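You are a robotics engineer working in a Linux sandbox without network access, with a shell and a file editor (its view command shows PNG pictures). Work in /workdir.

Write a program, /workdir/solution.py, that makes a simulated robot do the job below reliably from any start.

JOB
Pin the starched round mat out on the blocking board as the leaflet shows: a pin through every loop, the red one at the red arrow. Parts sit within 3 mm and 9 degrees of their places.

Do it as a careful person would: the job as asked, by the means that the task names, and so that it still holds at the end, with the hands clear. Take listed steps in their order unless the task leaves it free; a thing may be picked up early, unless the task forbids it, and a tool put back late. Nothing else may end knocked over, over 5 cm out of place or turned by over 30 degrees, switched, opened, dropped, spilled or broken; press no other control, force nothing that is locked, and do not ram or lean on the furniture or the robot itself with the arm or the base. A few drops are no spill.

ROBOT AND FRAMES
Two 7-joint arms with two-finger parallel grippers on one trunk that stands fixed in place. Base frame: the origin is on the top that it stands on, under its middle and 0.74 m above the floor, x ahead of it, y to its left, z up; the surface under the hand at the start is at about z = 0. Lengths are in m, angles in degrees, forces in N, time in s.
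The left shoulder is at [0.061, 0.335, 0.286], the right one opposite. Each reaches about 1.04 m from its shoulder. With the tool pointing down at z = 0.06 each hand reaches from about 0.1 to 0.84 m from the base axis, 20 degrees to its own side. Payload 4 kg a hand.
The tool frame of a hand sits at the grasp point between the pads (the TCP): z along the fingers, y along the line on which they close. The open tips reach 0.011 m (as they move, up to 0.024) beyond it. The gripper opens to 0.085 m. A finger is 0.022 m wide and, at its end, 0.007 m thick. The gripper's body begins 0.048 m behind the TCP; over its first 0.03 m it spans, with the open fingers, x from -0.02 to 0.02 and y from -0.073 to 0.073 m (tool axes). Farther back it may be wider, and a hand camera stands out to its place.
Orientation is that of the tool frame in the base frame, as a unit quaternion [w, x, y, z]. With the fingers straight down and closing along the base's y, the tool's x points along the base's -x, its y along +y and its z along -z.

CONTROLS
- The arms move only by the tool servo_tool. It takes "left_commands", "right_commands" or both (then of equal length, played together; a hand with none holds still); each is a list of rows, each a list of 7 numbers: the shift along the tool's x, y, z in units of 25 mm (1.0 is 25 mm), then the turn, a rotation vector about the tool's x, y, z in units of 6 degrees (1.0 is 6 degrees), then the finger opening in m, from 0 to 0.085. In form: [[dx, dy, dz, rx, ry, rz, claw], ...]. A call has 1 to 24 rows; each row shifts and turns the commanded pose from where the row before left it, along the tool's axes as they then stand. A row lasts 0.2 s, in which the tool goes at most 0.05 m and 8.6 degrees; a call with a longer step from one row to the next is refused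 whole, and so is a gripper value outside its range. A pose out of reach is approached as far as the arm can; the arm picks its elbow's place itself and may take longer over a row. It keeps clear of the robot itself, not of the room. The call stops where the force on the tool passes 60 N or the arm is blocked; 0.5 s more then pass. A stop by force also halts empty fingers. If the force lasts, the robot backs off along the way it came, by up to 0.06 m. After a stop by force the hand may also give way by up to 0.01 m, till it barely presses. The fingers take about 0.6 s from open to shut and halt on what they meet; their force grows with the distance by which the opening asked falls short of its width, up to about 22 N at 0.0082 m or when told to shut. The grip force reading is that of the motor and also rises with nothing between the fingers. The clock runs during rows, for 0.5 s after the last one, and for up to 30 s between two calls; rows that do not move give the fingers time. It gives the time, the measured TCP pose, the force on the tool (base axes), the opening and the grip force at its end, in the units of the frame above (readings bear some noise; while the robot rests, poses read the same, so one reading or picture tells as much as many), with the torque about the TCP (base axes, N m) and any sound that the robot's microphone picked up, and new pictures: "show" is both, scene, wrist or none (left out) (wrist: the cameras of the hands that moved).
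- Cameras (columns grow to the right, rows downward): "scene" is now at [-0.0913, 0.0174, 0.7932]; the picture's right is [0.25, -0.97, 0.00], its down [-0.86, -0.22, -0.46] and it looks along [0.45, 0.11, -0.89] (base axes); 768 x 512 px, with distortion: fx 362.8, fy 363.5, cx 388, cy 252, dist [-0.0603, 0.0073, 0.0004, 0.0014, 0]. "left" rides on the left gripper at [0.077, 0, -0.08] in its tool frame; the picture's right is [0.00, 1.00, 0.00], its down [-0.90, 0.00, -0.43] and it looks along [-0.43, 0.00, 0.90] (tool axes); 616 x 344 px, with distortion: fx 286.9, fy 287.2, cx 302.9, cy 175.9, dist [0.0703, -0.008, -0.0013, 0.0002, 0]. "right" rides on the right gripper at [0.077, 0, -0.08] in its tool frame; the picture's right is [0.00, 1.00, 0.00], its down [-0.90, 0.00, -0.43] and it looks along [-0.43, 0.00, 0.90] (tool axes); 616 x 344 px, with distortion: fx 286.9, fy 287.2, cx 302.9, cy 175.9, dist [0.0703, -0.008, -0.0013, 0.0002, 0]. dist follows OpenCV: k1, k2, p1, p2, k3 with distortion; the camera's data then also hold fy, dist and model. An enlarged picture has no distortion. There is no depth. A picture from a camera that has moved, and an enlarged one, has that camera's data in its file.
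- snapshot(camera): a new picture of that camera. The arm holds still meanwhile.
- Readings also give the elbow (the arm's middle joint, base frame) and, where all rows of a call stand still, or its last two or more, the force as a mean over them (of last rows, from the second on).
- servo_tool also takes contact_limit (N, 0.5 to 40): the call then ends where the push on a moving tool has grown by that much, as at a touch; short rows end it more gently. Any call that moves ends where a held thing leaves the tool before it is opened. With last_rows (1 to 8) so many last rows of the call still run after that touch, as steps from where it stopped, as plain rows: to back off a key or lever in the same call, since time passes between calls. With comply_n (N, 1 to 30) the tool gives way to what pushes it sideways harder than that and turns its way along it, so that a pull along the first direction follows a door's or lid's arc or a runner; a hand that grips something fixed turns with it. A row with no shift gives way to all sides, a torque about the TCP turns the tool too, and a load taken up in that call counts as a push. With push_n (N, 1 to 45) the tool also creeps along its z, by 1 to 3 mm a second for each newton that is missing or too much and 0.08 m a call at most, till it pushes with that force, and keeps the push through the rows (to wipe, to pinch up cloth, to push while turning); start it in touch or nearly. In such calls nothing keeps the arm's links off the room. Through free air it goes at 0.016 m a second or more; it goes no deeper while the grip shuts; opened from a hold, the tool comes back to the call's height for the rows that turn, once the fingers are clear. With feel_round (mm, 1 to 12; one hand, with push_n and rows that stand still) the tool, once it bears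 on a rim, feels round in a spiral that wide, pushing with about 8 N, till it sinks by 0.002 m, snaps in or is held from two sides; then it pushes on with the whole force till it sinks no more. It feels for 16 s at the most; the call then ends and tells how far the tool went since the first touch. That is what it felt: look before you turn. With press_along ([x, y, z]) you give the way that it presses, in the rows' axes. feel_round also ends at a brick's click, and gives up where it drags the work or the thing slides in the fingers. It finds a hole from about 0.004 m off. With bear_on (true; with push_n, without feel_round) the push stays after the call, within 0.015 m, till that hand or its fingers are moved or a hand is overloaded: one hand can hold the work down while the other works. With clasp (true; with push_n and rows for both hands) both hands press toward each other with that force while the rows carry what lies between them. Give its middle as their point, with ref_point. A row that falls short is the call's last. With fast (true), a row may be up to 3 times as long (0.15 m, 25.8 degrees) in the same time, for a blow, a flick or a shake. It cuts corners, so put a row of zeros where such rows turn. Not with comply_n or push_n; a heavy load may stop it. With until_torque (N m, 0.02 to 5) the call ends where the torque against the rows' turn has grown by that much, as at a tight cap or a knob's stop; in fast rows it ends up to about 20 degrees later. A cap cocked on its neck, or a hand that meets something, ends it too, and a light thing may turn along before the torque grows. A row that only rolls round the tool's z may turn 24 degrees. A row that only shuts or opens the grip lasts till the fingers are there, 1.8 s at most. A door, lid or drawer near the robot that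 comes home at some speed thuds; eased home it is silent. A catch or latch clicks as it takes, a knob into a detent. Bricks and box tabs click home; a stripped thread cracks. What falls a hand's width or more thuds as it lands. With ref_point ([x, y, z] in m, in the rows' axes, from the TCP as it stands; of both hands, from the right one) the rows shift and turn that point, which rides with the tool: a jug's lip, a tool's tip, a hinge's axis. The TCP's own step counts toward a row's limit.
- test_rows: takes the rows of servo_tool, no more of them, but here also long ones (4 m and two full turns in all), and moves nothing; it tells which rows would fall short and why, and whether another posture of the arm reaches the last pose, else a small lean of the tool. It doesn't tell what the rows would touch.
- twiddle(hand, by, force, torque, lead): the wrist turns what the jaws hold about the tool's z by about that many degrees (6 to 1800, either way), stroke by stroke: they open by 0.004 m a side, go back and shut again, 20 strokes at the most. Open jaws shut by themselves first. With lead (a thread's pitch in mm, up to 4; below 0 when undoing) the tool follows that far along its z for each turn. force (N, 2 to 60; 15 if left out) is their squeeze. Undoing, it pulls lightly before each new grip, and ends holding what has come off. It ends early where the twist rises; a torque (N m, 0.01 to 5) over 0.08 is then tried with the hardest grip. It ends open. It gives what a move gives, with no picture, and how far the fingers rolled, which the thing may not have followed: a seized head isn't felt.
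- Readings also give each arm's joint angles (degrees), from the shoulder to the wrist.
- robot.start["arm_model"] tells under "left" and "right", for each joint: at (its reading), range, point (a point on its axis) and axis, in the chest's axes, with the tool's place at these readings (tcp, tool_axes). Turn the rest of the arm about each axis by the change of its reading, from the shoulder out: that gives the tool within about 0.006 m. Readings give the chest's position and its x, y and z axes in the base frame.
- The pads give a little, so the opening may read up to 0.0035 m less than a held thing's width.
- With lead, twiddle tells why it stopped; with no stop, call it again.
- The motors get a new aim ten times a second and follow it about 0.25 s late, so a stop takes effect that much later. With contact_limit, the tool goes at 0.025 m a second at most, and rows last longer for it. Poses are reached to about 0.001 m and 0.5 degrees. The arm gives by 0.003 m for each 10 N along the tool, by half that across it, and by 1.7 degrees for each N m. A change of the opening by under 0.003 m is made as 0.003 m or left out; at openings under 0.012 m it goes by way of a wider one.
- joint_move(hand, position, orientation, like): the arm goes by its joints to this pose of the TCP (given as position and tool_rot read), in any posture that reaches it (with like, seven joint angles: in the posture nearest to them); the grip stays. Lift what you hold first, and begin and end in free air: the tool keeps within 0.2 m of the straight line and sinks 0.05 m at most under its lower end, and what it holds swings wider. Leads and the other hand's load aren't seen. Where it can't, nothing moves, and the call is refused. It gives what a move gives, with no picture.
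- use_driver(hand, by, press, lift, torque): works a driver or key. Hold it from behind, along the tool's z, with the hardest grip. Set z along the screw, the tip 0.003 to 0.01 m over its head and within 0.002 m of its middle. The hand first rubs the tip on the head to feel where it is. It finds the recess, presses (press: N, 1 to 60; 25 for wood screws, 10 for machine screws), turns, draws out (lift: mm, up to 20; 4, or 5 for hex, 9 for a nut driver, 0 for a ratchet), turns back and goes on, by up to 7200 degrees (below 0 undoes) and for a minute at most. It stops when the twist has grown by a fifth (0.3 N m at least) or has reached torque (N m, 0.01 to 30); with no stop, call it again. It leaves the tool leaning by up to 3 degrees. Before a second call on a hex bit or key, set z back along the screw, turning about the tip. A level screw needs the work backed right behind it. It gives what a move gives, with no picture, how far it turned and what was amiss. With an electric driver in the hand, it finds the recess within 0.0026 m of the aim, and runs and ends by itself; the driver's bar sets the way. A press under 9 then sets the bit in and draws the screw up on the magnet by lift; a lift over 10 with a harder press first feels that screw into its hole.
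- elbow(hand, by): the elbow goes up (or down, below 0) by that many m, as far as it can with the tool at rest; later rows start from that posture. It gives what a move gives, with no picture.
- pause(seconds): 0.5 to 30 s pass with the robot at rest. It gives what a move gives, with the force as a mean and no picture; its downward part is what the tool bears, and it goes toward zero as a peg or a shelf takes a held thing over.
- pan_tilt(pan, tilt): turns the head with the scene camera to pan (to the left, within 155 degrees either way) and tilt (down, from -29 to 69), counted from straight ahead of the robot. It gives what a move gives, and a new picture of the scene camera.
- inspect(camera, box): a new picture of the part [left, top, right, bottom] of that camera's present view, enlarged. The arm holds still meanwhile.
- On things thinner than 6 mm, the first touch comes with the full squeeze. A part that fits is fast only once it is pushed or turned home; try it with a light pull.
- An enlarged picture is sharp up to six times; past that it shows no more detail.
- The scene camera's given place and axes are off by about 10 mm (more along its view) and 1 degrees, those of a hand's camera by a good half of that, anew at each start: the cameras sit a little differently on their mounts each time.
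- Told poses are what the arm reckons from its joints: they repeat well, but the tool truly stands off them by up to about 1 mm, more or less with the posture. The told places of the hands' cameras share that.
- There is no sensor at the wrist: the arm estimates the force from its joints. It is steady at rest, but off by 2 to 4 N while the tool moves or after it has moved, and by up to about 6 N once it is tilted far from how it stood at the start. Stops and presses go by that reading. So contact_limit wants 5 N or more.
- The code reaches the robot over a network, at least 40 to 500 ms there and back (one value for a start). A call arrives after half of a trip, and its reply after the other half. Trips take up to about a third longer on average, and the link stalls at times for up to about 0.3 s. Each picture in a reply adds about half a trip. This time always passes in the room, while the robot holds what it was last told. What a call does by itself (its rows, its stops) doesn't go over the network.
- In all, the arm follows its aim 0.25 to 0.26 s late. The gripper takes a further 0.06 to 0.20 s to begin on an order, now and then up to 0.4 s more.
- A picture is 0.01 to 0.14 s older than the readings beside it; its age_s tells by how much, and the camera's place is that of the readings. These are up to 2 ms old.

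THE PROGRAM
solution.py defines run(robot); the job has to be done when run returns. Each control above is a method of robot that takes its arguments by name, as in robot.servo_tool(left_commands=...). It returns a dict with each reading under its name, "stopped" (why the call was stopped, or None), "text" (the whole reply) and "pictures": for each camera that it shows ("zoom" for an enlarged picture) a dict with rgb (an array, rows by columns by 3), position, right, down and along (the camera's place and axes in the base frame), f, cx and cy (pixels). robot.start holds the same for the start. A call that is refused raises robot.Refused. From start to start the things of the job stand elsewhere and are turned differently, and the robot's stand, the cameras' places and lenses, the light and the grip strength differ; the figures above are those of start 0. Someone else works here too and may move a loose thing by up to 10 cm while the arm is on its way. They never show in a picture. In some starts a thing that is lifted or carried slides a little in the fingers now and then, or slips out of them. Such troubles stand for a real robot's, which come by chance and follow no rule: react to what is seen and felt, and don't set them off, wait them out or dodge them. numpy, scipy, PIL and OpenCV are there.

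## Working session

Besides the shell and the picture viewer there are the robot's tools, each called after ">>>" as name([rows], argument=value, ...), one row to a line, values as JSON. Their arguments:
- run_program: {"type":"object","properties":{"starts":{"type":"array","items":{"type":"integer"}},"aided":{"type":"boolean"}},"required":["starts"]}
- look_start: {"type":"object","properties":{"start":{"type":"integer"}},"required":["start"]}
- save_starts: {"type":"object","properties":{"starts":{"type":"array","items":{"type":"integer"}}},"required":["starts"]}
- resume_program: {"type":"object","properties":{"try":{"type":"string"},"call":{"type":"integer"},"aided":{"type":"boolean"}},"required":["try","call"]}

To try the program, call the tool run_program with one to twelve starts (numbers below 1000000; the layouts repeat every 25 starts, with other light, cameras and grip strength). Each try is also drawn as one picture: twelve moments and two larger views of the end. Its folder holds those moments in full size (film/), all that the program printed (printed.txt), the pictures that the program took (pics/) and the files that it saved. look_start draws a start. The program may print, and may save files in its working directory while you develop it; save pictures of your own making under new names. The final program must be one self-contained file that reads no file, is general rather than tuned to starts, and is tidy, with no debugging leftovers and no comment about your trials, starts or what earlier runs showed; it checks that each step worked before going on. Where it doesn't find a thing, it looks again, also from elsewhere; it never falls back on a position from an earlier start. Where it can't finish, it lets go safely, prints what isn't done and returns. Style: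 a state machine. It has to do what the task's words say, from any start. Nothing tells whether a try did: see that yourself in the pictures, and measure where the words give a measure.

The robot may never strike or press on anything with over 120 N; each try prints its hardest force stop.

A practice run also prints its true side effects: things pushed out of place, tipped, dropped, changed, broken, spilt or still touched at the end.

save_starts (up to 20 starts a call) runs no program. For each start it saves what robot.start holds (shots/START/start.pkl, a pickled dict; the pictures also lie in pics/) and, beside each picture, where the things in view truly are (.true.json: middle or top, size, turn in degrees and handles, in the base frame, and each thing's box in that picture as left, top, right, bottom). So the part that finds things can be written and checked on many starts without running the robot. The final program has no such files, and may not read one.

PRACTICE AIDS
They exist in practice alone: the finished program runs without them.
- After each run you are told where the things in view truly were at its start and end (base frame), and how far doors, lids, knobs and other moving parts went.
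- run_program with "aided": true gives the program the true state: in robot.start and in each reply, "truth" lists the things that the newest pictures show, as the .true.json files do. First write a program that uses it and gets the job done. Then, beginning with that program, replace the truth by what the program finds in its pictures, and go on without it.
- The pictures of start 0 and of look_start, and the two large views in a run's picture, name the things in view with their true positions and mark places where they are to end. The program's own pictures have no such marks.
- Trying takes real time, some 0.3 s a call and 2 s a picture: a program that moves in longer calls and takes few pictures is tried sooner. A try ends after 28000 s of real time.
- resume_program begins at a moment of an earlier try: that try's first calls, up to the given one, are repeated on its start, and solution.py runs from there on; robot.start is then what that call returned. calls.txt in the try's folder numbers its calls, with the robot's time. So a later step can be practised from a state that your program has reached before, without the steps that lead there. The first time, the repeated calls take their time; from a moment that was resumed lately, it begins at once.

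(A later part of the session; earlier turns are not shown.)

```bash
cd /workdir && cat src/80_job.py | head -420
```

```text
# ---------------------------------------------------------------- the job

MAX_SETBACKS, MAX_SETBACKS_IN_A_ROW, MAX_STEPS = 70, 16, 500


class Job:
    """A state machine: each state is a method that does one step and returns the next state."""

    def __init__(self, robot):
        self.world = World()
        self.rig = Rig(robot, self.world)
        self.arm, self.idle = Arm(self.rig, "left", self.world), Arm(self.rig, "right", self.world)
        self.world.trunk = (np.zeros(3), camera_pose(self.rig.lenses["scene"])[:3, 3])
        self.calibrated = self.mat_in_place = self.finished = False
        self.pin = self.held = self.carry = self.unchecked = None
        self.setbacks = self.setbacks_in_a_row = 0

    def run(self):
        state = self.survey_room
        for _ in range(MAX_STEPS):
            try:
                state = state()
            except Setback as setback:
                print(f"{state.__name__}: {setback}")
                self.setbacks += 1
                self.setbacks_in_a_row += 1
                state = self.recover
            if (state is None or self.setbacks > MAX_SETBACKS
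                    or self.setbacks_in_a_row > MAX_SETBACKS_IN_A_ROW):
                break
        self.leave()

    # ---- looking

    def close_up(self, points, margin):
        return self.rig.close_up(self.arm.hand, points, margin)

    def first_reached(self, arm, options, path_of, failure):
        """Travels to the start of the first option's path that the arm can get to."""
        for option in options[:5]:
            path = path_of(option)
            if arm.travel(path[0], path[1:]):
                return option
        raise Setback(failure)

    def view_from(self, target, distance, leans=(15, 0, 30, -15, 45, 60),
                  azimuths=range(0, 360, 20)):
        """Brings the hand's camera to look at a point from this distance."""
        arm, options = self.arm, []
        sight = apply(self.rig.mounts[arm.hand], distance * unit(np.array([0, -0.15, 1])))
        for rank, lean in enumerate(leans):
            tools = np.array([pose_through(hand_rotation(azimuth, lean), sight, target)
                              for azimuth in azimuths])
            for tool in tools[self.world.clearance(tools, arm.gap) > 0.02]:
                options += [(cost + 0.25 * rank, tool) for cost, _ in arm.postures([tool])[:1]]
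        self.first_reached(arm, ranked(options), lambda tool: [tool], "no place to look from")

    def park(self, arm):
        """Raises a hand in front of its own shoulder, out of the head camera's way."""
        options = []
        for reach, side, azimuth in itertools.product((0.22, 0.3), (0, -25, 25), range(0, 360, 30)):
            tool = pose(hand_rotation(azimuth, 0),
                        arm.shape.shoulder + reach * heading(side) + 0.07 * UP)
            if self.world.clearance(tool, arm.gap) > 0.03:
                options += [(cost + abs(side) / 50 + 4 * reach, tool)
                            for cost, _ in arm.postures([tool])[:1]]
        self.first_reached(arm, ranked(options), lambda tool: [tool], "no place to park")

    def map_room(self, view):
        """Notes the walls, the leaflet, the pin block and the bare table round the board."""
        world = self.world
        world.walls = find_walls(view, world.board) or world.walls
        leaflet = find_leaflet(view, world.board, world.walls[0]) if world.walls else None
        if leaflet is not None:
            world.leaflet = leaflet
        self.note_block([view])
        spots = apply(world.board, grid(-BOARD_TOP * UP, 0.36, 0.03)).reshape(-1, 3)
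        surroundings = spots[:, None] + np.r_[ring(0.025), ring(0.05)]
        bare = view.sample(table_mask(view, world.board) * view.open, surroundings).mean(1) > 0.75
        world.bare_table = spots[bare & (spots @ world.walls[0][0] > world.walls[0][1] - 0.7)
                                 if world.walls else bare]

    def note_block(self, views):
        block = find_slab(views, "block", BLOCK_SIZE, BLOCK_TOP, self.world.board[:3, 3], 0.5,
                          neutral=("blue", "red"))
        if block is not None:
            self.world.block = block

    def track_board(self):
        """Checks with the head camera whether the board has moved; True if it has."""
        world = self.world
        view = self.rig.close_up("scene", world.board[:3, 3] + ring(0.24), 0)
        rough = find_slab([view], "wood", (BOARD_SIDE, BOARD_SIDE), BOARD_TOP, world.board[:3, 3],
                          0.33, neutral=("pink", "brown", "yellow", "red", "blue"))
        board = None if rough is None else fit_board(view, rough)
        if board is None:
            return False
        board = min((board @ pose(turn("z", 90 * k), 0) for k in range(4)),
                    key=lambda side: pose_gap(side, world.board)[1])
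        moved = length(apply(board, ring(0.1)) - apply(world.board, ring(0.1))).max() > 0.004
        if moved:
            world.board = board
        return moved

    def look_at_board(self):
        """Measures the board from above, and returns the picture."""
        for _ in range(2):
            self.view_from(self.world.board[:3, 3], 0.3)
            view = self.close_up(self.world.board[:3, 3] + ring(0.14), 0)
            board = fit_board(view, self.world.board)
            if board is not None:
                self.world.board = board
                return view
            self.park(self.arm)
            self.track_board()
        raise Setback("the board is not where it was")

    def next_hole(self):
        return next((entry for entry in PIN_ORDER if entry[0] not in self.world.placed), None)

    # ---- getting ready

    def survey_room(self):
        rig, world = self.rig, self.world
        pan, tilt = rig.robot.start["head pan, tilt"]
        for swing in (0, 20, -20, 40):
            wide = (rig.turn_head(pan + swing, tilt) if swing or self.setbacks
                    else rig.view("scene", rig.lenses["scene"]))
            world.board, _ = find_board([wide])
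            if world.board is None:
                continue
            close = rig.close_up("scene", apply(world.board, ring(0.14)), 0.005)
            found = calibrate([close], world.board, 0.01, 1)
            if found:
                rig.corrections["scene"], world.board, _ = found
                wide.frame = wide.told @ rig.corrections["scene"]
            self.map_room(wide)
            if world.leaflet is not None:
                break
        else:
            raise Setback("the board and the leaflet are not in sight")
        middle = find_mat_roughly([wide], STAND_TOP)
        world.mat = None if middle is None else level_pose(middle, 0, STAND_TOP + MAT_THICK / 2)
        world.other_arm = rig.spheres(self.arm.hand)
        try:
            self.park(self.idle)
        finally:
            world.other_arm = rig.spheres(self.idle.hand)
        return self.calibrate_cameras

    def calibrate_cameras(self):
        rig, world, views = self.rig, self.world, []
        first = bearing(self.arm.tool[:3, 0])
        steep, flat = (-15, -5, 5), (48, 38, 28)
        for side, leans, distance in ((0, steep, 0.3), (0, flat, 0.25), (90, flat, 0.28),
                                      (90, steep, 0.24), (180, flat, 0.24), (180, steep, 0.27),
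                                      (270, flat, 0.27), (270, steep, 0.27)):
            if len(views) == 5:
                break
            with contextlib.suppress(Setback):
                self.view_from(world.board[:3, 3], distance, leans,
                               first + side + np.array([-20, 0, 20]))
                views.append(self.close_up(apply(world.board, ring(0.135)), 0.005))
        board, arrow_seen = find_board(views) if views else (None, False)
        found = arrow_seen and calibrate(views, board, 0.008, 1)
        if not found or found[2] > 0.0008:
            raise Setback("the board's holes and arrow do not show clearly")
        rig.corrections[self.arm.hand], world.board, _ = found
        self.park(self.arm)
        close = rig.close_up("scene", apply(world.board, ring(0.15)), 0.005)
        found = calibrate([close], world.board, 0.01, 1e-5)
        if not found or found[2] > 0.0005 or length(found[0][:3, 3]) > 0.07:
            raise Setback("the two cameras do not agree on the board")
        rig.corrections["scene"] = found[0]
        self.map_room(rig.snapshot("scene"))
        self.calibrated = True
        return self.locate_mat

    # ---- the mat

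    def locate_mat(self):
        world = self.world
        self.park(self.arm)
        self.track_board()
        view = self.rig.close_up("scene", world.board[:3, 3] + ring(0.36), 0)
        middle = find_mat_roughly([view], 0.035)
        if middle is None:
            middle = find_mat_roughly([self.rig.snapshot("scene")], 0.035)
        if middle is None:
            raise Setback("the mat is not in sight")
        world.mat = level_pose(middle, 0, STAND_TOP)
        world.note_pins(view)
        self.view_from(middle, 0.28)
        view = self.close_up(middle + ring(0.12), 0.005)
        mat = find_mat(view, middle)
        if mat is None:
            raise Setback("the mat is not where it was seen")
        world.mat = mat
        if abs(apply(mat, ring(OUTER_RING))[:, 2] - STAND_TOP).max() < 0.004:
            world.stand = mat[:3, 3] if world.stand is None else world.stand
        return self.check_mat if mat_error(mat, world.board) < 0.004 else self.grip_mat

    def grip_mat(self):
        arm, world = self.arm, self.world
        arm.grip(LOOP_OPENING)

        def path_of(carry):
            frames = [blend(world.mat, mat_goal(world.board, carry[1]), share)
                      for share in np.linspace(0, 1, 5)]
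            return [backed(world.mat @ carry[0], APPROACH)] + [f @ carry[0] for f in frames]

        grip, yaw = self.first_reached(arm, mat_carries(arm), path_of, "no loop can be reached")
        view = self.rig.snapshot(arm.hand)
        mat, share = fit_mat(view, mat_rays(view), world.mat,
                             np.array([0.01, 0.01, 1e-5, 1e-4, 1e-4, 0.1]))
        if share < 0.6 or pose_gap(mat @ grip, world.mat @ grip)[0] > 0.005:
            raise Setback("the mat has moved")
        self.approach(mat @ grip)
        if not 0.011 < arm.grip(0) < 0.02:
            arm.grip(LOOP_OPENING)
            raise Setback("the fingers missed the loop")
        height = carry_height(world)
        self.carry = (inverse(arm.tool) @ (mat if height > MAT_TOP else world.mat), yaw, height)
        return self.lay_mat

    def lay_mat(self):
        arm, world = self.arm, self.world
        held, yaw, height = self.carry

        def carry_to(frame, z, speed, touch=None):
            target = level_pose(frame[:3, 3], bearing(frame[:3, 0]), z) @ inverse(held)
            reached = arm.glide(target, speed, touch)
            if arm.gap < 0.008:
                raise Setback("the mat slipped from the fingers")
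            return reached

        if height > MAT_TOP:
            carry_to(world.mat, height, 0.03)
            carry_to(mat_goal(world.board, yaw), height, 0.06)
            if self.track_board():
                carry_to(mat_goal(world.board, yaw), height, 0.06)
            carry_to(mat_goal(world.board, yaw), MAT_TOP + 0.008, 0.04)
            view = self.rig.snapshot(arm.hand)
            mat, share = fit_mat(view, mat_rays(view), arm.tool @ held,
                                 np.array([0.01, 0.01, 0.003, 0.02, 0.02, 0.1]),
                                 (0.005, 0.002, 0.0005))
            if share > 0.6:
                held = inverse(arm.tool) @ level_pose(mat[:3, 3], bearing(mat[:3, 0]),
                                                      (arm.tool @ held)[2, 3])
            tips_below = FINGER_TIP - held[2, 3]
            height = BOARD_TOP + max(tips_below, MAT_THICK / 2) + 0.0004
        carry_to(mat_goal(world.board, yaw), height, 0.01, touch=6)
        world.mat = level_pose((arm.tool @ held)[:3, 3], bearing((arm.tool @ held)[:3, 0]),
                               BOARD_TOP + MAT_THICK / 2)
        self.let_go(arm.gap + 0.0045)
        return self.check_mat

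    def check_mat(self):
        world = self.world
        view = self.look_at_board()
        mat = find_mat(view, world.mat[:3, 3])
        if mat is None:
            raise Setback("the mat does not show on the board")
        world.mat = mat
        self.mat_in_place = mat_error(mat, world.board) < 0.0013 + 0.0002 * self.setbacks_in_a_row
        if self.mat_in_place:
            self.setbacks_in_a_row = 0
            return self.search_pins
        self.setbacks_in_a_row += 1
        return self.grip_mat

    # ---- the pins

    def search_pins(self):
        """Looks from more and more places until a pin of the colour needed next shows."""
        world, colour = self.world, self.next_hole()[1]
        middle = world.board[:3, 3]
        self.park(self.arm)
        self.track_board()
        head_view = self.rig.close_up("scene", middle + 0.12 * world.walls[1][0] + ring(0.34), 0)
        world.note_pins(head_view)
        places = [] if world.block is None else [world.block[:3, 3]]
        places += [middle, *(middle + 0.28 * heading(np.arange(90, 450, 45.0)))]
        for place in places:
            with contextlib.suppress(Setback):
                self.view_from(place, 0.34)
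                view = self.rig.snapshot(self.arm.hand)
                self.note_block([view, head_view])
                world.note_pins(view)
            if any(pin.colour == colour for pin in world.loose):
                return self.choose_pin
        world.note_pins(self.rig.snapshot("scene"))
        raise Setback(f"no loose {colour} pin is in sight")

    def choose_pin(self):
        world = self.world
        if self.next_hole() is None:
            return self.check_all
        pins = [pin for pin in world.loose if pin.colour == self.next_hole()[1]]
        if not pins:
            return self.search_pins
        self.pin = min(pins, key=lambda pin: (pin.tries, length(pin.head - world.board[:3, 3])))
        return self.inspect_pin

    def inspect_pin(self):
        arm, world, pin = self.arm, self.world, self.pin
        pin.tries += 1
        self.view_from(pin.head, 0.19)
        view = self.close_up(pin.head, 0.05)
        if pin not in world.note_pins(view):
            world.loose = [other for other in world.loose if other is not pin]
            world.note_pins(self.rig.snapshot(arm.hand))
            raise Setback("the pin is no longer there")
        if pin.axis is None or pin.tries > 2:
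            self.view_from(pin.head, 0.19, (45, -15, 60),
                           bearing(arm.tool[:3, 0]) + np.array([-120, -90, -60, 60, 90, 120]))
            found, share = pin_from_two_views([view, self.close_up(pin.head, 0.04)], pin.colour,
                                              pin.head)
            if share < 0.4:
                raise Setback("how the pin lies does not show")
            pin.head, pin.axis = found.head, found.axis
        return self.grip_pin

    def grip_pin(self):
        arm, world, pin = self.arm, self.world, self.pin
        if arm.opening != SIDE_OPENING:
            arm.grip(SIDE_OPENING)
        grip = self.first_reached(arm, usable_grips(arm, pin, world.hole(self.next_hole()[0])),
                                  lambda grip: grip_path(grip.tool), "there is no room to grip the pin")
        view = self.close_up(pin.head, 0.022)
        outline = view.outline(pin_mask(view, pin.colour, pin.head))
        found, share = fit_pin([(view, outline)], pin, 1e-4, 0.004 if pin.axis[2] > -0.95 else 0.02)
        if (share < 0.4 or length(found.head - pin.head) > 0.005
                or angle_between(found.axis, pin.axis) > 12):
            pin.axis = None
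            raise Setback("the pin has moved")
        swing = turn("z", (bearing(found.axis) - bearing(pin.axis)) * (abs(pin.axis[2]) < 0.9))
        tool = pose(swing, found.head - swing @ pin.head) @ grip.tool
        pin.head, pin.axis = found.head, found.axis
        if arm.opening != grip.opening:
            arm.grip(grip.opening)
        self.approach(tool)
        held = pin.moved(inverse(arm.tool))
        if not -0.004 < arm.grip(0) - grip.width < 0.002:
            arm.grip(grip.opening)
            raise Setback("the fingers missed the pin")
        if abs(held.axis[1]) < 0.5:
            held.head, held.axis = held.head * [1, 0, 1], unit(held.axis * [1, 0, 1])
        self.held = held
        world.loose.remove(pin)
        arm.load = np.array([[*held.head, 0.012], [*held.tip, 0.003]])
        arm.glide(shifted(arm.aim, LIFT * UP), 0.05)
        if arm.gap < 0.008:
            raise Setback("the pin slipped from the fingers")
        return self.set_pin if ready_to_set(held) else self.lay_pin

    def lay_pin(self):
        """Lays the held pin on the table so that it can be gripped for setting."""
        arm, held = self.arm, self.held
        tool = self.first_reached(arm, laying_places(arm, held, self.world.hole(self.next_hole()[0])),
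                                  lambda tool: [shifted(tool, LIFT * UP), tool],
                                  "there is no room to lay the pin down")
        arm.glide(shifted(tool, 0.015 * UP))
        arm.glide(tool, 0.012, touch=5)
        laid = held.moved(arm.tool)
        self.pin = Pin(held.colour, at_height(laid.head, HEAD_RADIUS),
                       heading(bearing(laid.axis)), tries=1)
        self.world.loose.append(self.pin)
        self.let_go(arm.gap + 0.008)
        if self.pin in self.world.note_pins(self.close_up(self.pin.head, 0.035)):
            return self.inspect_pin if self.pin.axis is None else self.grip_pin
        return self.inspect_pin

    def set_pin(self):
        arm, world = self.arm, self.world
        index, colour = self.next_hole()
        hole = world.hole(index)
        azimuth = self.first_reached(arm, setting_azimuths(arm, self.held, hole),
                                     lambda azimuth: setting_path(self.held, azimuth, hole),
                                     "the hole cannot be reached")
        hole = find_hole(self.close_up(hole, 0.016), hole)
        if hole is None:
            if self.track_board():
                return self.set_pin
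            raise Setback("the hole does not show through its loop")
        for height in (0.03, 0.012):
            arm.glide(setting_pose(self.held, azimuth, hole + height * UP), CARRYING_SPEED)
        for ahead, aside in ((0, 0), (1.6, 0), (-1.6, 0), (0, 1.5), (0, -1.5), (3, 0), (-3, 0)):
            pin = self.held.moved(arm.tool)
            held = fit_held_pin(self.close_up([pin.head - HEAD_HALF * pin.axis, pin.tip], 0.008),
                                arm.tool, self.held)
            self.held = held or self.held
            if held is None or not ready_to_set(held):
                break
            target = hole + (ahead * heading(azimuth) + aside * heading(azimuth + 90)) / 1000
            if self.insert(azimuth, target):
                world.placed[index], self.unchecked = colour, index
                self.let_go(SIDE_OPENING)
                return self.check_pin
            arm.glide(setting_pose(held, azimuth, target + 0.012 * UP), 0.04)
        arm.glide(shifted(arm.aim, 0.03 * UP))
        raise Setback("the pin did not go in")

    def insert(self, azimuth, target):
        """Lowers the held pin's tip at the target; True if the shaft has entered a hole."""
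        arm, held = self.arm, self.held
        arm.glide(setting_pose(held, azimuth, target + 0.007 * UP), 0.04)
        deep = setting_pose(held, azimuth, target - setting_depth(held) * UP)

        def depth():
            return BOARD_TOP - apply(arm.tool, held.tip)[2]

        if not arm.glide(deep, 0.007, touch=5) and depth() > 0.002:
            arm.glide(deep, 0.007, touch=9)
        if arm.gap < 0.008:
            raise Setback("the pin slipped from the fingers")
        return depth() > 0.0055

    def check_pin(self):
        """Looks whether the pin that was just let go stands in its hole, fully down."""
```

```bash
cd /workdir && sed -n 420,490p src/80_job.py; cat src/45_calib.py src/50_parts.py src/55_held.py
```

```text
        """Looks whether the pin that was just let go stands in its hole, fully down."""
        world, index = self.world, self.unchecked
        colour = world.placed.pop(index)
        self.unchecked = None
        expected = Pin(colour, at_height(world.hole(index), HEAD_IN_BOARD), -UP)
        view = self.close_up(expected.head, 0.022)
        outline = view.outline(pin_mask(view, colour, expected.head))
        pin, share = fit_pin([(view, outline)], expected, 0.005, 0.1)
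        print('check_pin', index, ((pin.head - expected.head) * 1000).round(1), round(angle_between(pin.axis, -UP)), round(share, 2))
        world.placed[index] = colour
        self.setbacks_in_a_row = 0
        return self.choose_pin

    def check_all(self):
        self.look_at_board()
        self.finished = True
        return None

    # ---- shared moves, recovery and the end

    def approach(self, tool):
        """Brings the open fingers round a thing, stopping at a touch."""
        arm = self.arm
        arm.glide(backed(tool, 0.75 * APPROACH))
        if arm.glide(backed(tool, 0.004), 0.025, touch=6) and arm.glide(tool, 0.008, touch=5):
            return
        if pose_gap(arm.tool, tool)[0] > 0.0025:
            arm.glide(backed(tool, APPROACH))
            raise Setback("the fingers met something on their way")
        arm.glide(shifted(arm.aim, 0.0005 * UP))

    def let_go(self, opening):
        arm = self.arm
        arm.grip(opening)
        self.held = self.carry = arm.load = None
        arm.follow([backed(arm.aim, APPROACH * share ** 2) for share in np.linspace(0.1, 1, 9)])

    def recover(self):
        """Gets the hand clear after a setback and works out where to go on."""
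        arm = self.arm
        if not self.calibrated:
            return self.survey_room
        if self.carry and arm.gap > 0.008:
            arm.glide(shifted(arm.aim, -0.06 * UP), 0.015, touch=5)
            self.let_go(LOOP_OPENING)
        dropped = self.held is not None and arm.grip(0) < 0.008
        if dropped or self.carry:
            self.held = self.carry = arm.load = None
        low = 0.085 - arm.tool[2, 3]
        if low > 0:
            arm.glide(shifted(arm.aim, low * UP), 0.025, touch=15)
        if self.held is not None:
            return self.lay_pin
        if not self.mat_in_place:
            return self.locate_mat
        return self.search_pins if dropped else self.choose_pin

    def leave(self):
        with contextlib.suppress(Setback):
            self.park(self.arm)
        print("done" if self.finished else "NOT done", self.setbacks)


def run(robot):
    Job(robot).run()
# ---------------------------------------------------------------- holes and calibration

def dark_spots(view, near, half):
    """Places of hole-like spots on the plane of the board's top."""
    step = 0.0004
    points = grid(at_height(near, BOARD_TOP), half, step)
    light = view.sample(view.light, points)
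    radius = length(grid(np.zeros(3), 0.0052, step))
    core, collar = [shape / shape.sum() for shape in
                    (radius < 0.0018, (radius > 0.0036) & (radius < 0.0052))]
    surround = cv2.filter2D(light, -1, collar)
    depth = surround - cv2.filter2D(light, -1, core)
    on_wood = cv2.filter2D(view.sample(view.mask("wood"), points), -1, collar) > 0.85
    spots = []
    for row, column in np.argwhere((depth > 0.45) & on_wood
                                   & (depth == cv2.dilate(depth, np.ones((15, 15))))):
        patch = grid(points[row, column], 0.0036, 0.00015)
        shade = np.exp(view.sample(view.light, patch) - surround[row, column])
        weights = np.clip((0.8 - shade) / 0.2, 0, 1)[..., None]
        spots.append((patch * weights).sum((0, 1)) / weights.sum())
    return np.array(spots).reshape(-1, 3)


def match_holes(view, board):
    """Holes of the board (in its own frame) with the pixels where this view shows them."""
    pattern = np.r_[ring(OUTER_RING), ring(INNER_RING)]
    spots = dark_spots(view, board[:3, 3], 0.14)
    best, misses = 0, np.ones((len(pattern), len(spots)))
    for scale in np.arange(0.88, 1.13, 0.02):
        offsets = spots[None] - apply(board, scale * pattern)[:, None]
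        for shift in offsets[length(offsets) < 0.05]:
            score = np.exp(-(length(offsets - shift) / 0.005) ** 2).sum()
            if score > best:
                best, misses = score, length(offsets - shift)
    hole, spot = np.nonzero(misses < 0.007)
    return pattern[hole], view.project(spots[spot])


def calibrate(views, board, mount_doubt, board_doubt):
    """A camera's offset on its mount and the board's pose that best explain the holes seen.

    Returns both and the remaining error in m, or None if too few holes show.
    """
    sightings = [(view, *match_holes(view, board)) for view in views]
    sightings = [(view, holes, view.rays(pixels) @ view.frame[:3, :3])
                 for view, holes, pixels in sightings if len(holes) >= 8]
    if len(sightings) < min(len(views), 3):
        return None

    def placed(values):
        return board @ nudge([values[6], values[7], 0, 0, 0, values[8]])

    def misses(values):
        found = []
        for view, holes, rays in sightings:
            local = apply(inverse(view.told @ nudge(values)) @ placed(values), holes)
            found.append((local - rays * length(local)[:, None]).ravel())
        return np.concatenate(found)

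    doubt = np.r_[[mount_doubt] * 3, [2 * mount_doubt] * 3, [board_doubt] * 2, 5 * board_doubt]
    fit = least_squares(lambda values: np.r_[misses(values) / 0.0003, values / doubt],
                        np.zeros(9), loss="soft_l1", x_scale=0.01)
    return nudge(fit.x), placed(fit.x), np.median(length(misses(fit.x).reshape(-1, 3)))


def fit_board(view, board):
    """Fits the board's edges; gives its pose, or None if too little of them shows."""
    rays = view.rays(thinned(view.outline(opened(view.mask("wood"), 3)), 1500))
    normals = heading(np.arange(4) * 90.0)

    def excess(values):
        frame = board @ nudge([values[0], values[1], 0, 0, 0, values[2]])
        eye, ways = apply(inverse(frame), view.eye), rays @ frame[:3, :3]
        heights = np.where(normals @ eye < BOARD_SIDE / 2, 0, -BOARD_TOP)
        return normals @ eye + ways @ normals.T * (heights - eye[2]) / ways[:, 2:] - BOARD_SIDE / 2

    values = np.zeros(3)
    rays = rays[abs(excess(values).max(1)) < 0.01]
    if len(rays) < 60:
        return None
    for scale in (0.003, 0.0006):
        values = least_squares(lambda v: robust(excess(v).max(1) / scale), values, x_scale=0.01).x
    hits = (abs(excess(values)) < 0.0012).sum(0)
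    if min(hits[0] + hits[2], hits[1] + hits[3]) < 20:
        return None
    return board @ nudge([values[0], values[1], 0, 0, 0, values[2]])


def find_hole(view, near):
    """The middle of a hole that shows through a loop of the mat, or None."""
    step = 0.0001
    points = grid(near, 0.011, step)
    yarn = cv2.dilate(opened(view.mask("pink", "red") & (view.blueness > -0.1), 5), np.ones((3, 3)))
    bare = view.sample(view.open * (yarn == 0), points)
    light = view.sample(view.light, points)
    wood = view.sample(view.mask("wood"), points) > 0.5
    if wood.mean() < 0.05:
        return None
    radius = length(grid(np.zeros(3), HOLE_RADIUS + 0.001, step)) - HOLE_RADIUS
    means, shares = [], []
    for band in ((radius > -0.001) & (radius < 0), (radius > 0) & (radius < 0.0007)):
        shares.append(cv2.filter2D(bare, -1, band / band.sum()))
        means.append(cv2.filter2D(bare * np.exp(light - np.median(light[wood])), -1,
                                  band / band.sum()) / (shares[-1] + 1e-3))
    scores = ((means[1] - means[0]) * (np.min(shares, 0) > 0.35) * (means[0] < 0.6)
              * (length(points - near) < 0.007))
    return points[peak(scores)] if scores.max() > 0.12 else None


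# ---------------------------------------------------------------- the mat

def mat_misses(mat, eye, rays):
    """How far rays pass from the outline of the mat's disc and from that of its loops."""
    eye, rays = apply(inverse(mat), eye), rays @ mat[:3, :3]
    slant = rays[:, :2] / rays[:, 2:]
    points = eye[:2] - slant * eye[2]
    disc = length(points) - MAT_RADIUS - MAT_THICK / 2 * abs((unit(points) * slant).sum(1))
    nearest = np.round(bearing(points) * LOOPS / 360).astype(int) % LOOPS
    offsets = points - ring(OUTER_RING)[nearest, :2]
    yarn = YARN_RADIUS * np.hypot(1, (unit(offsets) * slant).sum(1))
    return disc, abs(length(offsets) - LOOP_RADIUS) - yarn


def fit_mat(view, rays, guess, doubt, scales=(0.002, 0.0005), loops=True):
    """Fits the mat to rays along its outline; gives its pose and the share of rays explained."""
    def misses(values):
        disc, loop = mat_misses(guess @ nudge(values), view.eye, rays)
        return np.minimum(disc, loop) if loops else disc

    values = np.zeros(6)
    for scale in scales:
        values = least_squares(lambda v: np.r_[robust(misses(v) / scale), v / doubt], values,
                               x_scale=[0.01] * 3 + [0.1] * 3, max_nfev=40).x
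    return guess @ nudge(values), np.mean(abs(misses(values)) < 0.0008)


def mat_rays(view):
    """Rays along the outer border of the mat's pink rim and loops."""
    pink = view.mask("pink") & ~view.on_leaflet
    _, labels, stats, _ = cv2.connectedComponentsWithStats(pink.astype(np.uint8))
    pixels = view.outline(pink & (stats[labels, cv2.CC_STAT_AREA] > 800))
    inner = cv2.dilate(opened(view.mask("brown"), 9), np.ones((15, 15)))
    column, row = np.round(pixels).astype(int).T
    return view.rays(thinned(pixels[inner[row, column] == 0], 900))


def find_mat(view, near):
    """The mat's pose (middle of its thickness, x through a loop), however it lies, or None."""
    rays = mat_rays(view)
    if len(rays) < 200:
        return None
    doubt, found = np.array([0.1, 0.1, 0.1, 0.3, 0.3, 1]), []
    for tilt in [np.zeros(3), *(0.25 * heading(np.arange(4) * 90.0))]:
        disc, _ = fit_mat(view, rays, nudge(np.r_[near, tilt]), doubt * [1, 1, 1, 0.03, 0.03, 1],
                          (0.01, 0.002), loops=False)
        turned = [disc @ pose(turn("z", yaw), 0) for yaw in range(-18, 18)]
        guess = min(turned, key=lambda mat: np.minimum(
            abs(np.minimum(*mat_misses(mat, view.eye, rays))), 0.004).sum())
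        found.append(fit_mat(view, rays, guess, doubt))
        if found[-1][1] > 0.9:
            break
    mat, share = max(found, key=lambda entry: entry[1])
    for level in np.array([0, BOARD_TOP, STAND_TOP]) + MAT_THICK / 2:
        if abs(apply(mat, ring(OUTER_RING))[:, 2] - level).max() < 0.004:
            mat, share = fit_mat(view, rays, level_pose(mat[:3, 3], bearing(mat[:3, 0]), level),
                                 doubt * [1, 1, 1e-5, 1e-5, 1e-5, 1])
    return mat if share > 0.6 else None


def mat_error(mat, board):
    """The largest distance from a loop to its hole."""
    loops = apply(inverse(board) @ mat, ring(OUTER_RING)) - MAT_THICK / 2 * UP
    return length(loops[:, None] - ring(OUTER_RING)).min(1).max()


# ---------------------------------------------------------------- the pins

# The head as three convex parts, each a list of circles: (place toward the tip, radius) in mm.
HEAD_PARTS = ([(10.5, 7), (8.4, 7), (6.4, 6)], [(6.5, 6), (-5.3, 6)],
              [(-5.2, 6), (-7.8, 7), (-10.5, 6.3)])


def across(axis):
    """Two unit vectors at right angles to an axis and to each other."""
    first = unit(np.cross(axis, np.eye(3)[np.argmin(abs(axis))]))
    return np.array([first, np.cross(axis, first)])


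def head_hulls(view, pin):
    """The outlines in the picture of the three parts of a pin's head."""
    circle = heading(np.arange(0, 360, 12))[:, :2] @ across(pin.axis)
    hulls = []
    for part in HEAD_PARTS:
        place, radius = 0.001 * np.array(part).T[..., None, None]
        pixels = view.project((pin.head + place * pin.axis + radius * circle).reshape(-1, 3))
        hulls.append(pixels[cv2.convexHull(pixels.astype(np.float32), returnPoints=False)[:, 0]])
    return hulls


def head_misses(view, pin, pixels):
    """How far (m) pixels lie outside the outline of a pin's head."""
    found = []
    for hull in head_hulls(view, pin):
        normals = unit((np.roll(hull, -1, 0) - hull)[:, ::-1] * [1, -1])
        found.append((pixels @ normals.T - (hull * normals).sum(1)).max(1))
    return np.min(found, 0) * view.pixel_size(pin.head)


def head_area(view, pin, margin=0.0):
    """A mask of the part of the picture that a pin's head covers."""
    area = np.zeros(view.hue.shape, np.uint8)
    if view.pixel_size(pin.head) * view.focal[0] > 0.03:
        for hull in head_hulls(view, pin):
            corners = np.round(hull).astype(np.int32)
            cv2.fillConvexPoly(area, corners, 1)
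            cv2.polylines(area, [corners], True, 1, int(2 * margin / view.pixel_size(pin.head)) + 1)
    return area > 0


def pin_mask(view, colour, near):
    """Where the picture has a pin's colour, without highlights and thin fringes."""
    mask = opened(view.mask(colour), 3)
    lines, _ = cv2.findContours(mask, cv2.RETR_LIST, cv2.CHAIN_APPROX_SIMPLE)
    pixel = view.pixel_size(near)
    for line in lines:
        if cv2.contourArea(line) * pixel ** 2 < 1e-4:
            cv2.drawContours(mask, [line], 0, 1, cv2.FILLED)
    solid = cv2.dilate(opened(mask, 0.005 / pixel), np.ones((int(0.003 / pixel) | 1,) * 2))
    return (mask & solid) > 0


def fit_pin(sightings, guess, height_doubt, tilt_doubt):
    """Fits a head to outlines, given as (view, pixels); gives the pin and how well it fits."""
    upright = abs(guess.axis[2]) > 0.9
    aside = across(guess.axis)[0] if upright else unit(np.cross(UP, guess.axis))
    swings = np.array([aside, np.cross(guess.axis, aside)])
    doubt = np.array([0.02, 0.02, height_doubt, tilt_doubt if upright else 1, tilt_doubt])

    def trial(values):
        return Pin(guess.colour, guess.head + values[:3], unit(guess.axis + values[3:] @ swings))

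    values = np.zeros(5)
    for reach, scale in ((0.005, 0.0015), (0.0015, 0.0003)):
        near = [(view, thinned(pixels[abs(head_misses(view, trial(values), pixels)) < reach], 90))
                for view, pixels in sightings]
        values = least_squares(lambda v: np.concatenate(
            [robust(head_misses(view, trial(v), pixels) / scale) for view, pixels in near]
            + [v / doubt]), values, x_scale=[0.001] * 3 + [0.1] * 2, max_nfev=20).x
    pin = trial(values)
    return pin, min(outline_share(view, pin, pixels) for view, pixels in sightings)


def outline_share(view, pin, pixels):
    """The share of the way round a pin's head along which the pixels follow its outline."""
    slack = max(0.00035, view.pixel_size(pin.head))
    close = pixels[abs(head_misses(view, pin, pixels)) < slack]
    return len(np.unique(bearing(close - view.project(pin.head)) // 6)) / 60


def shaft_contrast(view, pin):
    """How clearly a shaft shows where this pin would have it."""
    aside = unit(np.cross(pin.axis, pin.head - view.eye))
    line = pin.head + np.linspace(0.014, 0.023, 12)[:, None] * pin.axis
    steps = [length((view.sample(view.logs, line + side * 0.0011 * aside)
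                     - view.sample(view.logs, line + side * 0.003 * aside)).mean(0))
             for side in (-1, 1)]
    return min(min(steps) + 0.15 * max(steps), 0.4) * view.sees(line).mean()


def guess_pins(view, colour, blob, support):
    """The lying and the upright pin that cover a patch of colour best."""
    pixels = thinned(np.argwhere(blob)[:, ::-1], 400)
    middle = pixels.mean(0)
    lying = support(view.on_level(middle, 0.027)) + HEAD_RADIUS
    guesses = []
    for height, axes in ((lying, heading(np.arange(0, 180, 15.0))), (HEAD_IN_BLOCK, [-UP])):
        found = []
        for axis in axes:
            corners = np.concatenate(head_hulls(view, Pin(colour, view.on_level(middle, height),
                                                          axis))) - middle
            ways = heading(np.arange(0, 360, 15.0))[:, :2]
            extents = (corners @ ways.T).max(0)
            rim = ways * (extents / np.maximum(ways @ ways.T, 1e-3)).min(1)[:, None]
            inner, outer = [cv2.remap(blob.astype(np.float32),
                                      (pixels[:, None] + scale * rim).astype(np.float32), None,
                                      cv2.INTER_LINEAR).mean(1) for scale in (0.78, 1.15)]
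            scores = inner - 0.5 * outer
            found.append((scores.max(), view.on_level(pixels[np.argmax(scores)], height), axis))
        guesses.append(Pin(colour, *max(found, key=lambda entry: entry[0])[1:]))
    return guesses


def resting_pin(view, colour, blob, support):
    """The pin, lying flat or standing in a hole, that a patch of colour shows, and its fit."""
    sightings = [(view, view.outline(blob))]
    lying, upright = guess_pins(view, colour, blob, support)
    either_way = [fit_pin(sightings, Pin(colour, lying.head, way * lying.axis), 1e-4, 0.004)
                  for way in (1, -1)]
    best = max(either_way, key=lambda fit: fit[1] + 2 * shaft_contrast(view, fit[0]))
    return max(best, fit_pin(sightings, upright, 3e-4, 0.03), key=lambda fit: fit[1])


def pin_from_two_views(views, colour, near):
    """The pose of a pin that lies in any way at all, and how well it fits."""
    sightings, normal, moment = [], np.zeros((3, 3)), np.zeros(3)
    for view in views:
        mask = pin_mask(view, colour, near).astype(np.uint8)
        count, labels, _, middles = cv2.connectedComponentsWithStats(mask)
        if count < 2:
            return None, 0
        label = 1 + np.argmin(length(middles[1:] - view.project(near)))
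        sightings.append((view, view.outline(labels == label)))
        ray = view.rays(middles[label])
        normal += np.eye(3) - np.outer(ray, ray)
        moment += view.eye - ray * (ray @ view.eye)
    head = np.linalg.solve(normal + 1e-4 * np.eye(3), moment + 1e-4 * near)
    axes = [UP, -UP] + [unit(heading(yaw) + rise * UP)
                        for yaw in range(0, 360, 60) for rise in (-0.6, 0.6)]
    return max((fit_pin(sightings, Pin(colour, head, axis), 0.02, 1) for axis in axes),
               key=lambda fit: fit[1] + max(shaft_contrast(view, fit[0]) for view in views) / 2)


def find_pins(view, world):
    """The loose pins in a picture; their axes too where it is close enough to tell."""
    middle = view.on_level(view.size / 2, 0.01)
    u, v = np.meshgrid(*map(np.arange, view.size))
    x, y, _ = np.moveaxis(apply(inverse(world.board), view.on_level(np.stack([u, v], -1),
                                                                    BOARD_TOP)), -1, 0)
    arrow = (x < BOARD_SIDE / 2 + 0.002) & (abs(y) < 1.25 * (x - BOARD_SIDE / 2 + 0.018))
    excluded = view.on_leaflet | arrow & view.mask("red")
    for pin in world.placed_pins():
        excluded |= head_area(view, pin, 0.003)
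    pins = []
    for colour in ("red", "blue"):
        mask = pin_mask(view, colour, middle) & ~excluded
        count, labels = cv2.connectedComponents(mask.astype(np.uint8))
        for label in range(1, count):
            pins += pins_in_patch(view, colour, labels == label, world.support)
    return [pin for pin in pins
            if all(pin.head @ outward < distance for outward, distance in world.walls)]


def pins_in_patch(view, colour, blob, support):
    pins = []
    for _ in range(3):
        pixels = np.argwhere(blob)[:, ::-1]
        if len(pixels) < 12:
            break
        raised = support(view.on_level(pixels.mean(0), 0.03)) > 0
        pin = Pin(colour, view.on_level(pixels.mean(0), 0.031 if raised else HEAD_RADIUS))
        pixel = view.pixel_size(pin.head)
        if not 6e-5 < len(pixels) * pixel ** 2 < 1.3e-3:
            break
        if pixel < 0.0005:
            fitted, share = resting_pin(view, colour, blob, support)
            pin = fitted if share > 0.62 else pin
        pins.append(pin)
        if pin.axis is None:
            break
        blob = opened(blob & ~head_area(view, pin), 0.003 / pixel) > 0
    return pins


def fit_held_pin(view, tool, held):
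    return held
```

```bash
cd /workdir && cat src/60_world.py src/70_arm.py
```

```text
# ---------------------------------------------------------------- what the arm must avoid

class World:
    """What is known about the room and the things of the job."""

    def __init__(self):
        self.walls, self.leaflet, self.block, self.stand = [], None, None, None
        self.board, self.mat = None, None
        self.loose = []
        self.placed = {}
        self.trunk, self.other_arm, self.bare_table = None, None, None

    def hole(self, index):
        return apply(self.board, ring(OUTER_RING)[index])

    def placed_pins(self):
        return [Pin(colour, at_height(self.hole(index), HEAD_IN_BOARD), -UP)
                for index, colour in self.placed.items()]

    def note_pins(self, view):
        """Brings the list of loose pins up to date with a picture; returns those seen in it."""
        unmatched, seen = list(self.loose), []
        for found in find_pins(view, self):
            ray = unit(found.head - view.eye)
            misses = {pin: length(np.cross(pin.head - view.eye, ray))
                      for pin in unmatched if pin.colour == found.colour}
            pin = min(misses, key=misses.get, default=None)
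            if pin is None or misses[pin] > 0.014:
                pin = found
            else:
                unmatched.remove(pin)
                whole = view.sees(found.head + ring(0.014)).all()
                if found.axis is not None or whole and (pin.axis is None or misses[pin] > 0.005):
                    pin.head, pin.axis = found.head, found.axis
            seen.append(pin)
        self.loose = seen + [pin for pin in unmatched
                             if not view.sees(pin.head + ring(0.008)).all()
                             or pin.axis is not None
                             and view.sample(view.mask(pin.colour), pin.head) > 0.5
                             and all(length(pin.head - other.head) > 0.011 for other in seen)]
        return seen

    def room_distance(self, points):
        """Distance to the walls with their fittings, the leaflet and the rest of the robot."""
        found = [segment_distance(points, *self.trunk) - 0.07]
        found += [distance - 0.006 - points @ outward for outward, distance in self.walls]
        (ahead, far), (aside, side) = self.walls
        found.append(outside(side - 0.085 - points @ aside, points @ ahead - (far - 0.69),
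                             abs(points[..., 2] - 0.4) - 0.06))
        local = apply(inverse(self.leaflet), points)
        found.append(outside(local @ LEAFLET_FACE, abs(local[..., 1]) - LEAFLET_WIDTH / 2,
                             local[..., 2] - LEAFLET_TOP) - 0.003)
        centres, radii = self.other_arm[:, :3], self.other_arm[:, 3]
        squares = ((points ** 2).sum(-1)[..., None] - 2 * points @ centres.T
                   + (centres ** 2).sum(-1))
        found.append((np.sqrt(np.maximum(squares, 0)) - radii).min(-1) - 0.03)
        return np.min(found, 0)

    def things_distance(self, points, ignore=()):
        """Distance to the things on the table, leaving out those named in ignore."""
        found = [slab_distance(points, self.board, (BOARD_SIDE, BOARD_SIDE))
                 + ("board" in ignore)]
        if self.block is not None:
            found.append(slab_distance(points, self.block, BLOCK_SIZE))
        if self.stand is not None:
            found.append(outside(length((points - self.stand)[..., :2]) - STAND_RADIUS,
                                 points[..., 2] - STAND_TOP))
        if self.mat is not None and "mat" not in ignore:
            local = apply(inverse(self.mat), points)
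            found.append(outside(length(local[..., :2]) - OUTER_RING - LOOP_RADIUS,
                                 local[..., 2] - MAT_THICK / 2))
        for pin in self.loose + self.placed_pins():
            if pin in ignore:
                continue
            if pin.axis is None:
                found.append(length(points - pin.head) - 0.014)
                continue
            found.append(segment_distance(points, pin.head - 0.006 * pin.axis,
                                          pin.head + 0.006 * pin.axis) - 0.0082)
            found.append(segment_distance(points, pin.head, pin.tip) - SHAFT_RADIUS)
        return np.min(found, 0)

    def clearance(self, tools, opening, ignore=(), load=None):
        """Free room round the hand at these tool poses; load is points that the hand carries."""
        pads = finger_points(opening)
        spheres = np.r_[np.c_[pads, np.zeros(len(pads))], hand_spheres(opening)]
        if load is not None:
            spheres = np.r_[spheres, load]
        points = spheres[:, :3] @ np.swapaxes(tools[..., :3, :3], -1, -2) + tools[..., None, :3, 3]
        table = points[..., 2] + (np.arange(len(spheres)) < len(pads)) + (spheres[:, 2] > -0.01)
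        nearest = np.min([table, self.room_distance(points),
                          self.things_distance(points, ignore)], 0)
        return (nearest - spheres[:, 3]).min(-1)

    def support(self, point, mat=True):
        """The height of the surface under a point."""
        heights = [0.0]
        if slab_distance(at_height(point, 0), self.board, (BOARD_SIDE, BOARD_SIDE)) < 0:
            heights.append(BOARD_TOP)
        if self.block is not None and slab_distance(at_height(point, 0), self.block,
                                                    BLOCK_SIZE) < 0:
            heights.append(BLOCK_TOP)
        if mat and self.mat is not None and length((point - self.mat[:3, 3])[:2]) < MAT_RADIUS:
            heights.append(self.mat[2, 3] + MAT_THICK / 2)
        return max(heights)


# ---------------------------------------------------------------- driving the robot

ROW_TIME, CARRYING_SPEED = 0.2, 0.055


class Rig:
    """The robot with its newest readings, its two arms and its calibrated cameras."""

    def __init__(self, robot, world):
        self.robot, self.world, self.readings = robot, world, dict(robot.start)
        chest = pose(np.array(self.readings["chest axes"]).T, self.readings["chest position"])
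        self.shapes = {hand: Kinematics(robot.start["arm_model"][hand], chest)
                       for hand in ("left", "right")}
        self.lenses = dict(robot.start["pictures"])
        self.corrections = {camera: np.eye(4) for camera in self.lenses}
        self.mounts = {hand: inverse(self.tool(hand)) @ camera_pose(self.lenses[hand])
                       for hand in self.shapes}
        self.finders = {camera: View(picture, np.eye(4)) for camera, picture in self.lenses.items()}

    def call(self, control, **arguments):
        try:
            reply = getattr(self.robot, control)(**arguments)
        except self.robot.Refused as refusal:
            raise Refusal(f"{control} was refused: {refusal}") from refusal
        self.readings.update(reply)
        return reply

    def tool(self, hand):
        w, x, y, z = self.readings[f"{hand}_tool_rot"]
        return pose(Rotation.from_quat([x, y, z, w]).as_matrix(), self.readings[f"{hand}_position"])

    def joints(self, hand):
        return np.array(self.readings[f"{hand}_joint angles"], float)

    def gap(self, hand):
        return self.readings[f"{hand}_finger_gap"]

    def spheres(self, hand):
        return self.shapes[hand].spheres(self.joints(hand), self.gap(hand))

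    def view(self, camera, picture):
        spheres = np.concatenate([self.spheres(hand) for hand in self.shapes])
        spheres = spheres[length(spheres[:, :3] - picture["position"]) > 0.05]
        return View(picture, self.corrections[camera], spheres, self.world.leaflet)

    def snapshot(self, camera):
        return self.view(camera, self.call("snapshot", camera=camera)["pictures"][camera])

    def turn_head(self, pan, tilt):
        picture = self.call("pan_tilt", pan=pan, tilt=tilt)["pictures"]["scene"]
        self.finders["scene"] = View(picture, np.eye(4))
        return self.view("scene", picture)

    def close_up(self, camera, points, margin):
        """An enlarged picture that holds these points with a margin (m) round them."""
        finder, points = self.finders[camera], np.atleast_2d(points)
        told = finder.told if camera == "scene" else self.tool(camera) @ self.mounts[camera]
        finder.frame = told @ self.corrections[camera]
        pixels = finder.project(points)
        extent = np.ptp(pixels, axis=0) + 2 * margin / abs(finder.pixel_size(points.mean(0)))
        size = finder.size * np.clip((extent / finder.size).max(), 1 / 6, 0.95)
        corner = np.clip((pixels.max(0) + pixels.min(0) - size) / 2, 0, finder.size - size)
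        box = [int(value) for value in np.r_[corner, corner + size]]
        return self.view(camera, self.call("inspect", camera=camera, box=box)["pictures"]["zoom"])


class Arm:
    """Moves one arm: by its joints through free air, and in straight lines near the work."""

    def __init__(self, rig, hand, world):
        self.rig, self.hand, self.world, self.shape = rig, hand, world, rig.shapes[hand]
        self.aim = self.tool
        self.opening = min(self.gap, 0.085)
        self.load = None
        self.refused = []
        self.random = np.random.default_rng(0)

    @property
    def tool(self):
        return self.rig.tool(self.hand)

    @property
    def joints(self):
        return self.rig.joints(self.hand)

    @property
    def gap(self):
        return self.rig.gap(self.hand)

    def limb_clearance(self, joints):
        """Free room round the upper arm and forearm, and between the hand and the arm's foot."""
        limbs = self.shape.limb_points(joints)
        room = np.minimum(self.world.room_distance(limbs), limbs[..., 2] - 0.05).min(-1) - 0.07
        hand, tools = hand_spheres(0.03), self.shape.tool(joints)
        centres = hand[:, :3] @ np.swapaxes(tools[..., :3, :3], -1, -2) + tools[..., None, :3, 3]
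        foot = segment_distance(centres, at_height(self.shape.points[0], 0), self.shape.shoulder)
        return np.minimum(room, (foot - hand[:, 3]).min(-1) - 0.055)

    def clearance(self, joints):
        tools = self.shape.tool(joints)
        tips = tools[..., 2, 3] + (FINGER_TIP + PIN_TIP * (self.load is not None)) * tools[..., 2, 2]
        return np.min([self.world.clearance(tools, self.gap, load=self.load), tips - FINGER_HALF,
                       self.limb_clearance(joints) + 0.01], 0)

    def postures(self, targets, origin=None):
        """Postures for the first pose that lead on through the others, as (cost, joints)."""
        first = self.shape.postures(targets[0])
        if not len(first):
            return []
        origin = self.joints if origin is None else origin
        joints, good, margin, room = first, True, np.inf, np.inf
        for target in targets:
            previous = joints
            joints, reached = self.shape.refine(joints, target, 4)
            margin = np.minimum(margin, self.shape.margin(joints))
            room = np.minimum(room, self.limb_clearance(joints))
            good = good & reached & (abs(joints - previous).max(-1) < 50)
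        for refused in self.refused:
            good = good & (abs(first - refused).max(-1) > 10)
        costs = (abs(first - origin) @ [2, 2, 2, 2, 1, 1, 0.7] / 600 + (first[:, 2] / 90) ** 2
                 + np.exp(-margin / 8) * 2 + np.exp(-np.maximum(room, 0) / 0.02)
                 + 0.6 * np.exp(-(joints[:, 5] / 15) ** 2))
        good = good & (margin > 3) & (room > 0)
        return sorted(zip(costs[good], first[good]), key=lambda entry: entry[0])

    def passable(self, a, b, ends):
        """Whether the straight way between two postures keeps clear of everything.

        Near the ends of the whole way, given as (place, room), it may be as tight as there.
        """
        count = int(abs(b - a).max() / 2) + 5
        joints = a + np.linspace(0, 1, count)[:, None] * (b - a)
        tools = self.shape.tool(joints)
        wanted = np.min([room - 0.002 + 0.1 * length(tools[:, :3, 3] - place)
                         for place, room in ends], 0)
        return ((self.clearance(joints) > np.minimum(wanted, 0.02)).all()
                and (tools[:, 2, 2] < 0.1).all() and self.shape.margin(b) > 3)

    def route(self, goal):
        """Postures to pass on the way to a goal posture, at most 45 degrees apart, or None."""
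        start = self.joints
        nodes = [start, goal]
        ends = [(self.shape.tool(end)[:3, 3], self.clearance(end)) for end in nodes]
        for batch in range(5):
            if batch == 1:
                nodes += [self.raised(end, lift) for end in nodes for lift in (0.03, 0.07, 0.13)]
            elif batch > 1:
                shares = self.random.uniform(0.1, 0.9, (40, 1))
                spread = self.random.normal(0, 9 * batch, (40, 7)) * [1, 0.7, 0.7, 0.7, 1, 1, 1]
                trials = start + shares * (goal - start) + spread
                nodes += list(trials[self.clearance(trials) > 0.03][:10])
            corners = self.shortest_way(nodes, ends)
            if corners:
                way = [start]
                for corner in corners:
                    count = int(abs(corner - way[-1]).max() / 45) + 1
                    way += list(np.linspace(way[-1], corner, count + 1)[1:])
                return (way if self.load is None else self.lowered(way, ends))[1:]
        return None

    def raised(self, joints, lift):
        return self.shape.refine([joints], shifted(self.shape.tool(joints), lift * UP))[0][0]

    def shortest_way(self, nodes, ends):
        """The shortest passable chain from the first node to the second, or None."""
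        places = self.shape.tool(np.array(nodes))[:, :3, 3]

        def span(i, j):
            return abs(nodes[i] - nodes[j]).max() + 200 * length(places[i] - places[j]) + 5

        pending, reached = [(0, 0, [0])], set()
        while pending:
            pending.sort(reverse=True)
            _, cost, chain = pending.pop()
            last = chain[-1]
            if last in reached or last and not self.passable(nodes[chain[-2]], nodes[last], ends):
                continue
            if last == 1:
                return [nodes[i] for i in chain[1:]]
            reached.add(last)
            pending += [(cost + span(last, i) + (i != 1) * span(i, 1), cost + span(last, i),
                         chain + [i]) for i in range(len(nodes)) if i not in reached]
        return None

    def lowered(self, way, ends):
        """The same way as low as there is room for, so that a load has little way to fall."""
        lowest = min(place[2] for place, _ in ends)
        for i in range(1, len(way) - 1):
            for lift in np.arange(lowest - self.shape.tool(way[i])[2, 3], 0, 0.015):
                trial = self.raised(way[i], lift)
                if self.passable(way[i - 1], trial, ends) and self.passable(trial, way[i + 1], ends):
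                    way[i] = trial
                    break
        return way

    def travel(self, target, then=()):
        """Goes through free air to a pose, in a posture from which the poses in then follow.

        Returns False, without moving, if there is no free way.
        """
        for _, goal in self.postures([target, *then])[:4]:
            way = self.route(goal)
            if way:
                break
        else:
            return False
        step = self.joint_step if self.load is None else self.carrying_step
        try:
            for joints in way[:-1]:
                step(self.shape.tool(joints), joints)
            step(target, goal)
        except Refusal:
            self.refused = self.refused[-5:] + [goal]
            raise
        return True

    def carrying_step(self, target, joints):
        """Takes the same way as joint_step, but gently."""
        start = self.joints
        way = np.linspace(start, joints, 11)
        if abs(way[:, 5]).min() > 15:
            tools = self.shape.tool(way) @ pose(np.eye(3), self.load[0, :3])
            distance, angle = 10 * np.max(list(map(pose_gap, tools, tools[1:])), 0)
            count = int(max(distance / (ROW_TIME * CARRYING_SPEED), angle / 6)) + 1
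            self.follow([*self.shape.tool(np.linspace(start, joints, count + 1))[1:-1], target])
            if abs(self.joints - joints).max() < 12:
                return
        self.joint_step(target, joints)

    def joint_step(self, target, joints):
        x, y, z, w = Rotation.from_matrix(target[:3, :3]).as_quat().tolist()
        reply = self.rig.call("joint_move", hand=self.hand, position=target[:3, 3].tolist(),
                              orientation=[w, x, y, z], like=joints.tolist())
        self.settle(target, reply)
        if reply["stopped"]:
            raise Setback(reply["stopped"])

    def settle(self, target, reply):
        """Keeps track of the commanded pose, which is what further rows start from."""
        distance, angle = pose_gap(target, self.tool)
        self.aim = self.tool if reply["stopped"] or distance > 0.004 or angle > 2 else target

    def glide(self, target, speed=0.1, touch=None):
        """Goes straight to a pose. With touch (N), a touch ends it, and it returns False."""
        distance, angle = pose_gap(self.aim, target)
        count = int(max(distance / (ROW_TIME * speed), angle / (50 * speed), angle / 8)) + 1
        return self.follow([blend(self.aim, target, (step + 1) / count) for step in range(count)],
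                           touch)

    def follow(self, poses, touch=None):
        """Passes through poses, one for each row of the servo."""
        options = {"contact_limit": touch} if touch else {}
        for first in range(0, len(poses), 24):
            stretch, rows = poses[first:first + 24], []
            for before, after in zip([self.aim, *stretch], stretch):
                step = inverse(before) @ after
                swing = Rotation.from_matrix(step[:3, :3]).as_rotvec(degrees=True)
                rows.append(np.r_[step[:3, 3] / 0.025, swing / 6, self.opening].tolist())
            reply = self.rig.call("servo_tool", **{f"{self.hand}_commands": rows}, **options)
            self.settle(stretch[-1], reply)
            if reply["stopped"] and touch:
                return False
            if reply["stopped"] or pose_gap(stretch[-1], self.tool)[0] > 0.004:
                raise Setback(reply["stopped"] or "the hand fell short of its aim")
        return True

    def grip(self, opening):
        """Opens or shuts the fingers, and returns the gap that is left between them."""
        self.opening = float(opening)
        rows = [[0, 0, 0, 0, 0, 0, self.opening]] * 3
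        self.rig.call("servo_tool", **{f"{self.hand}_commands": rows})
        return self.gap
```

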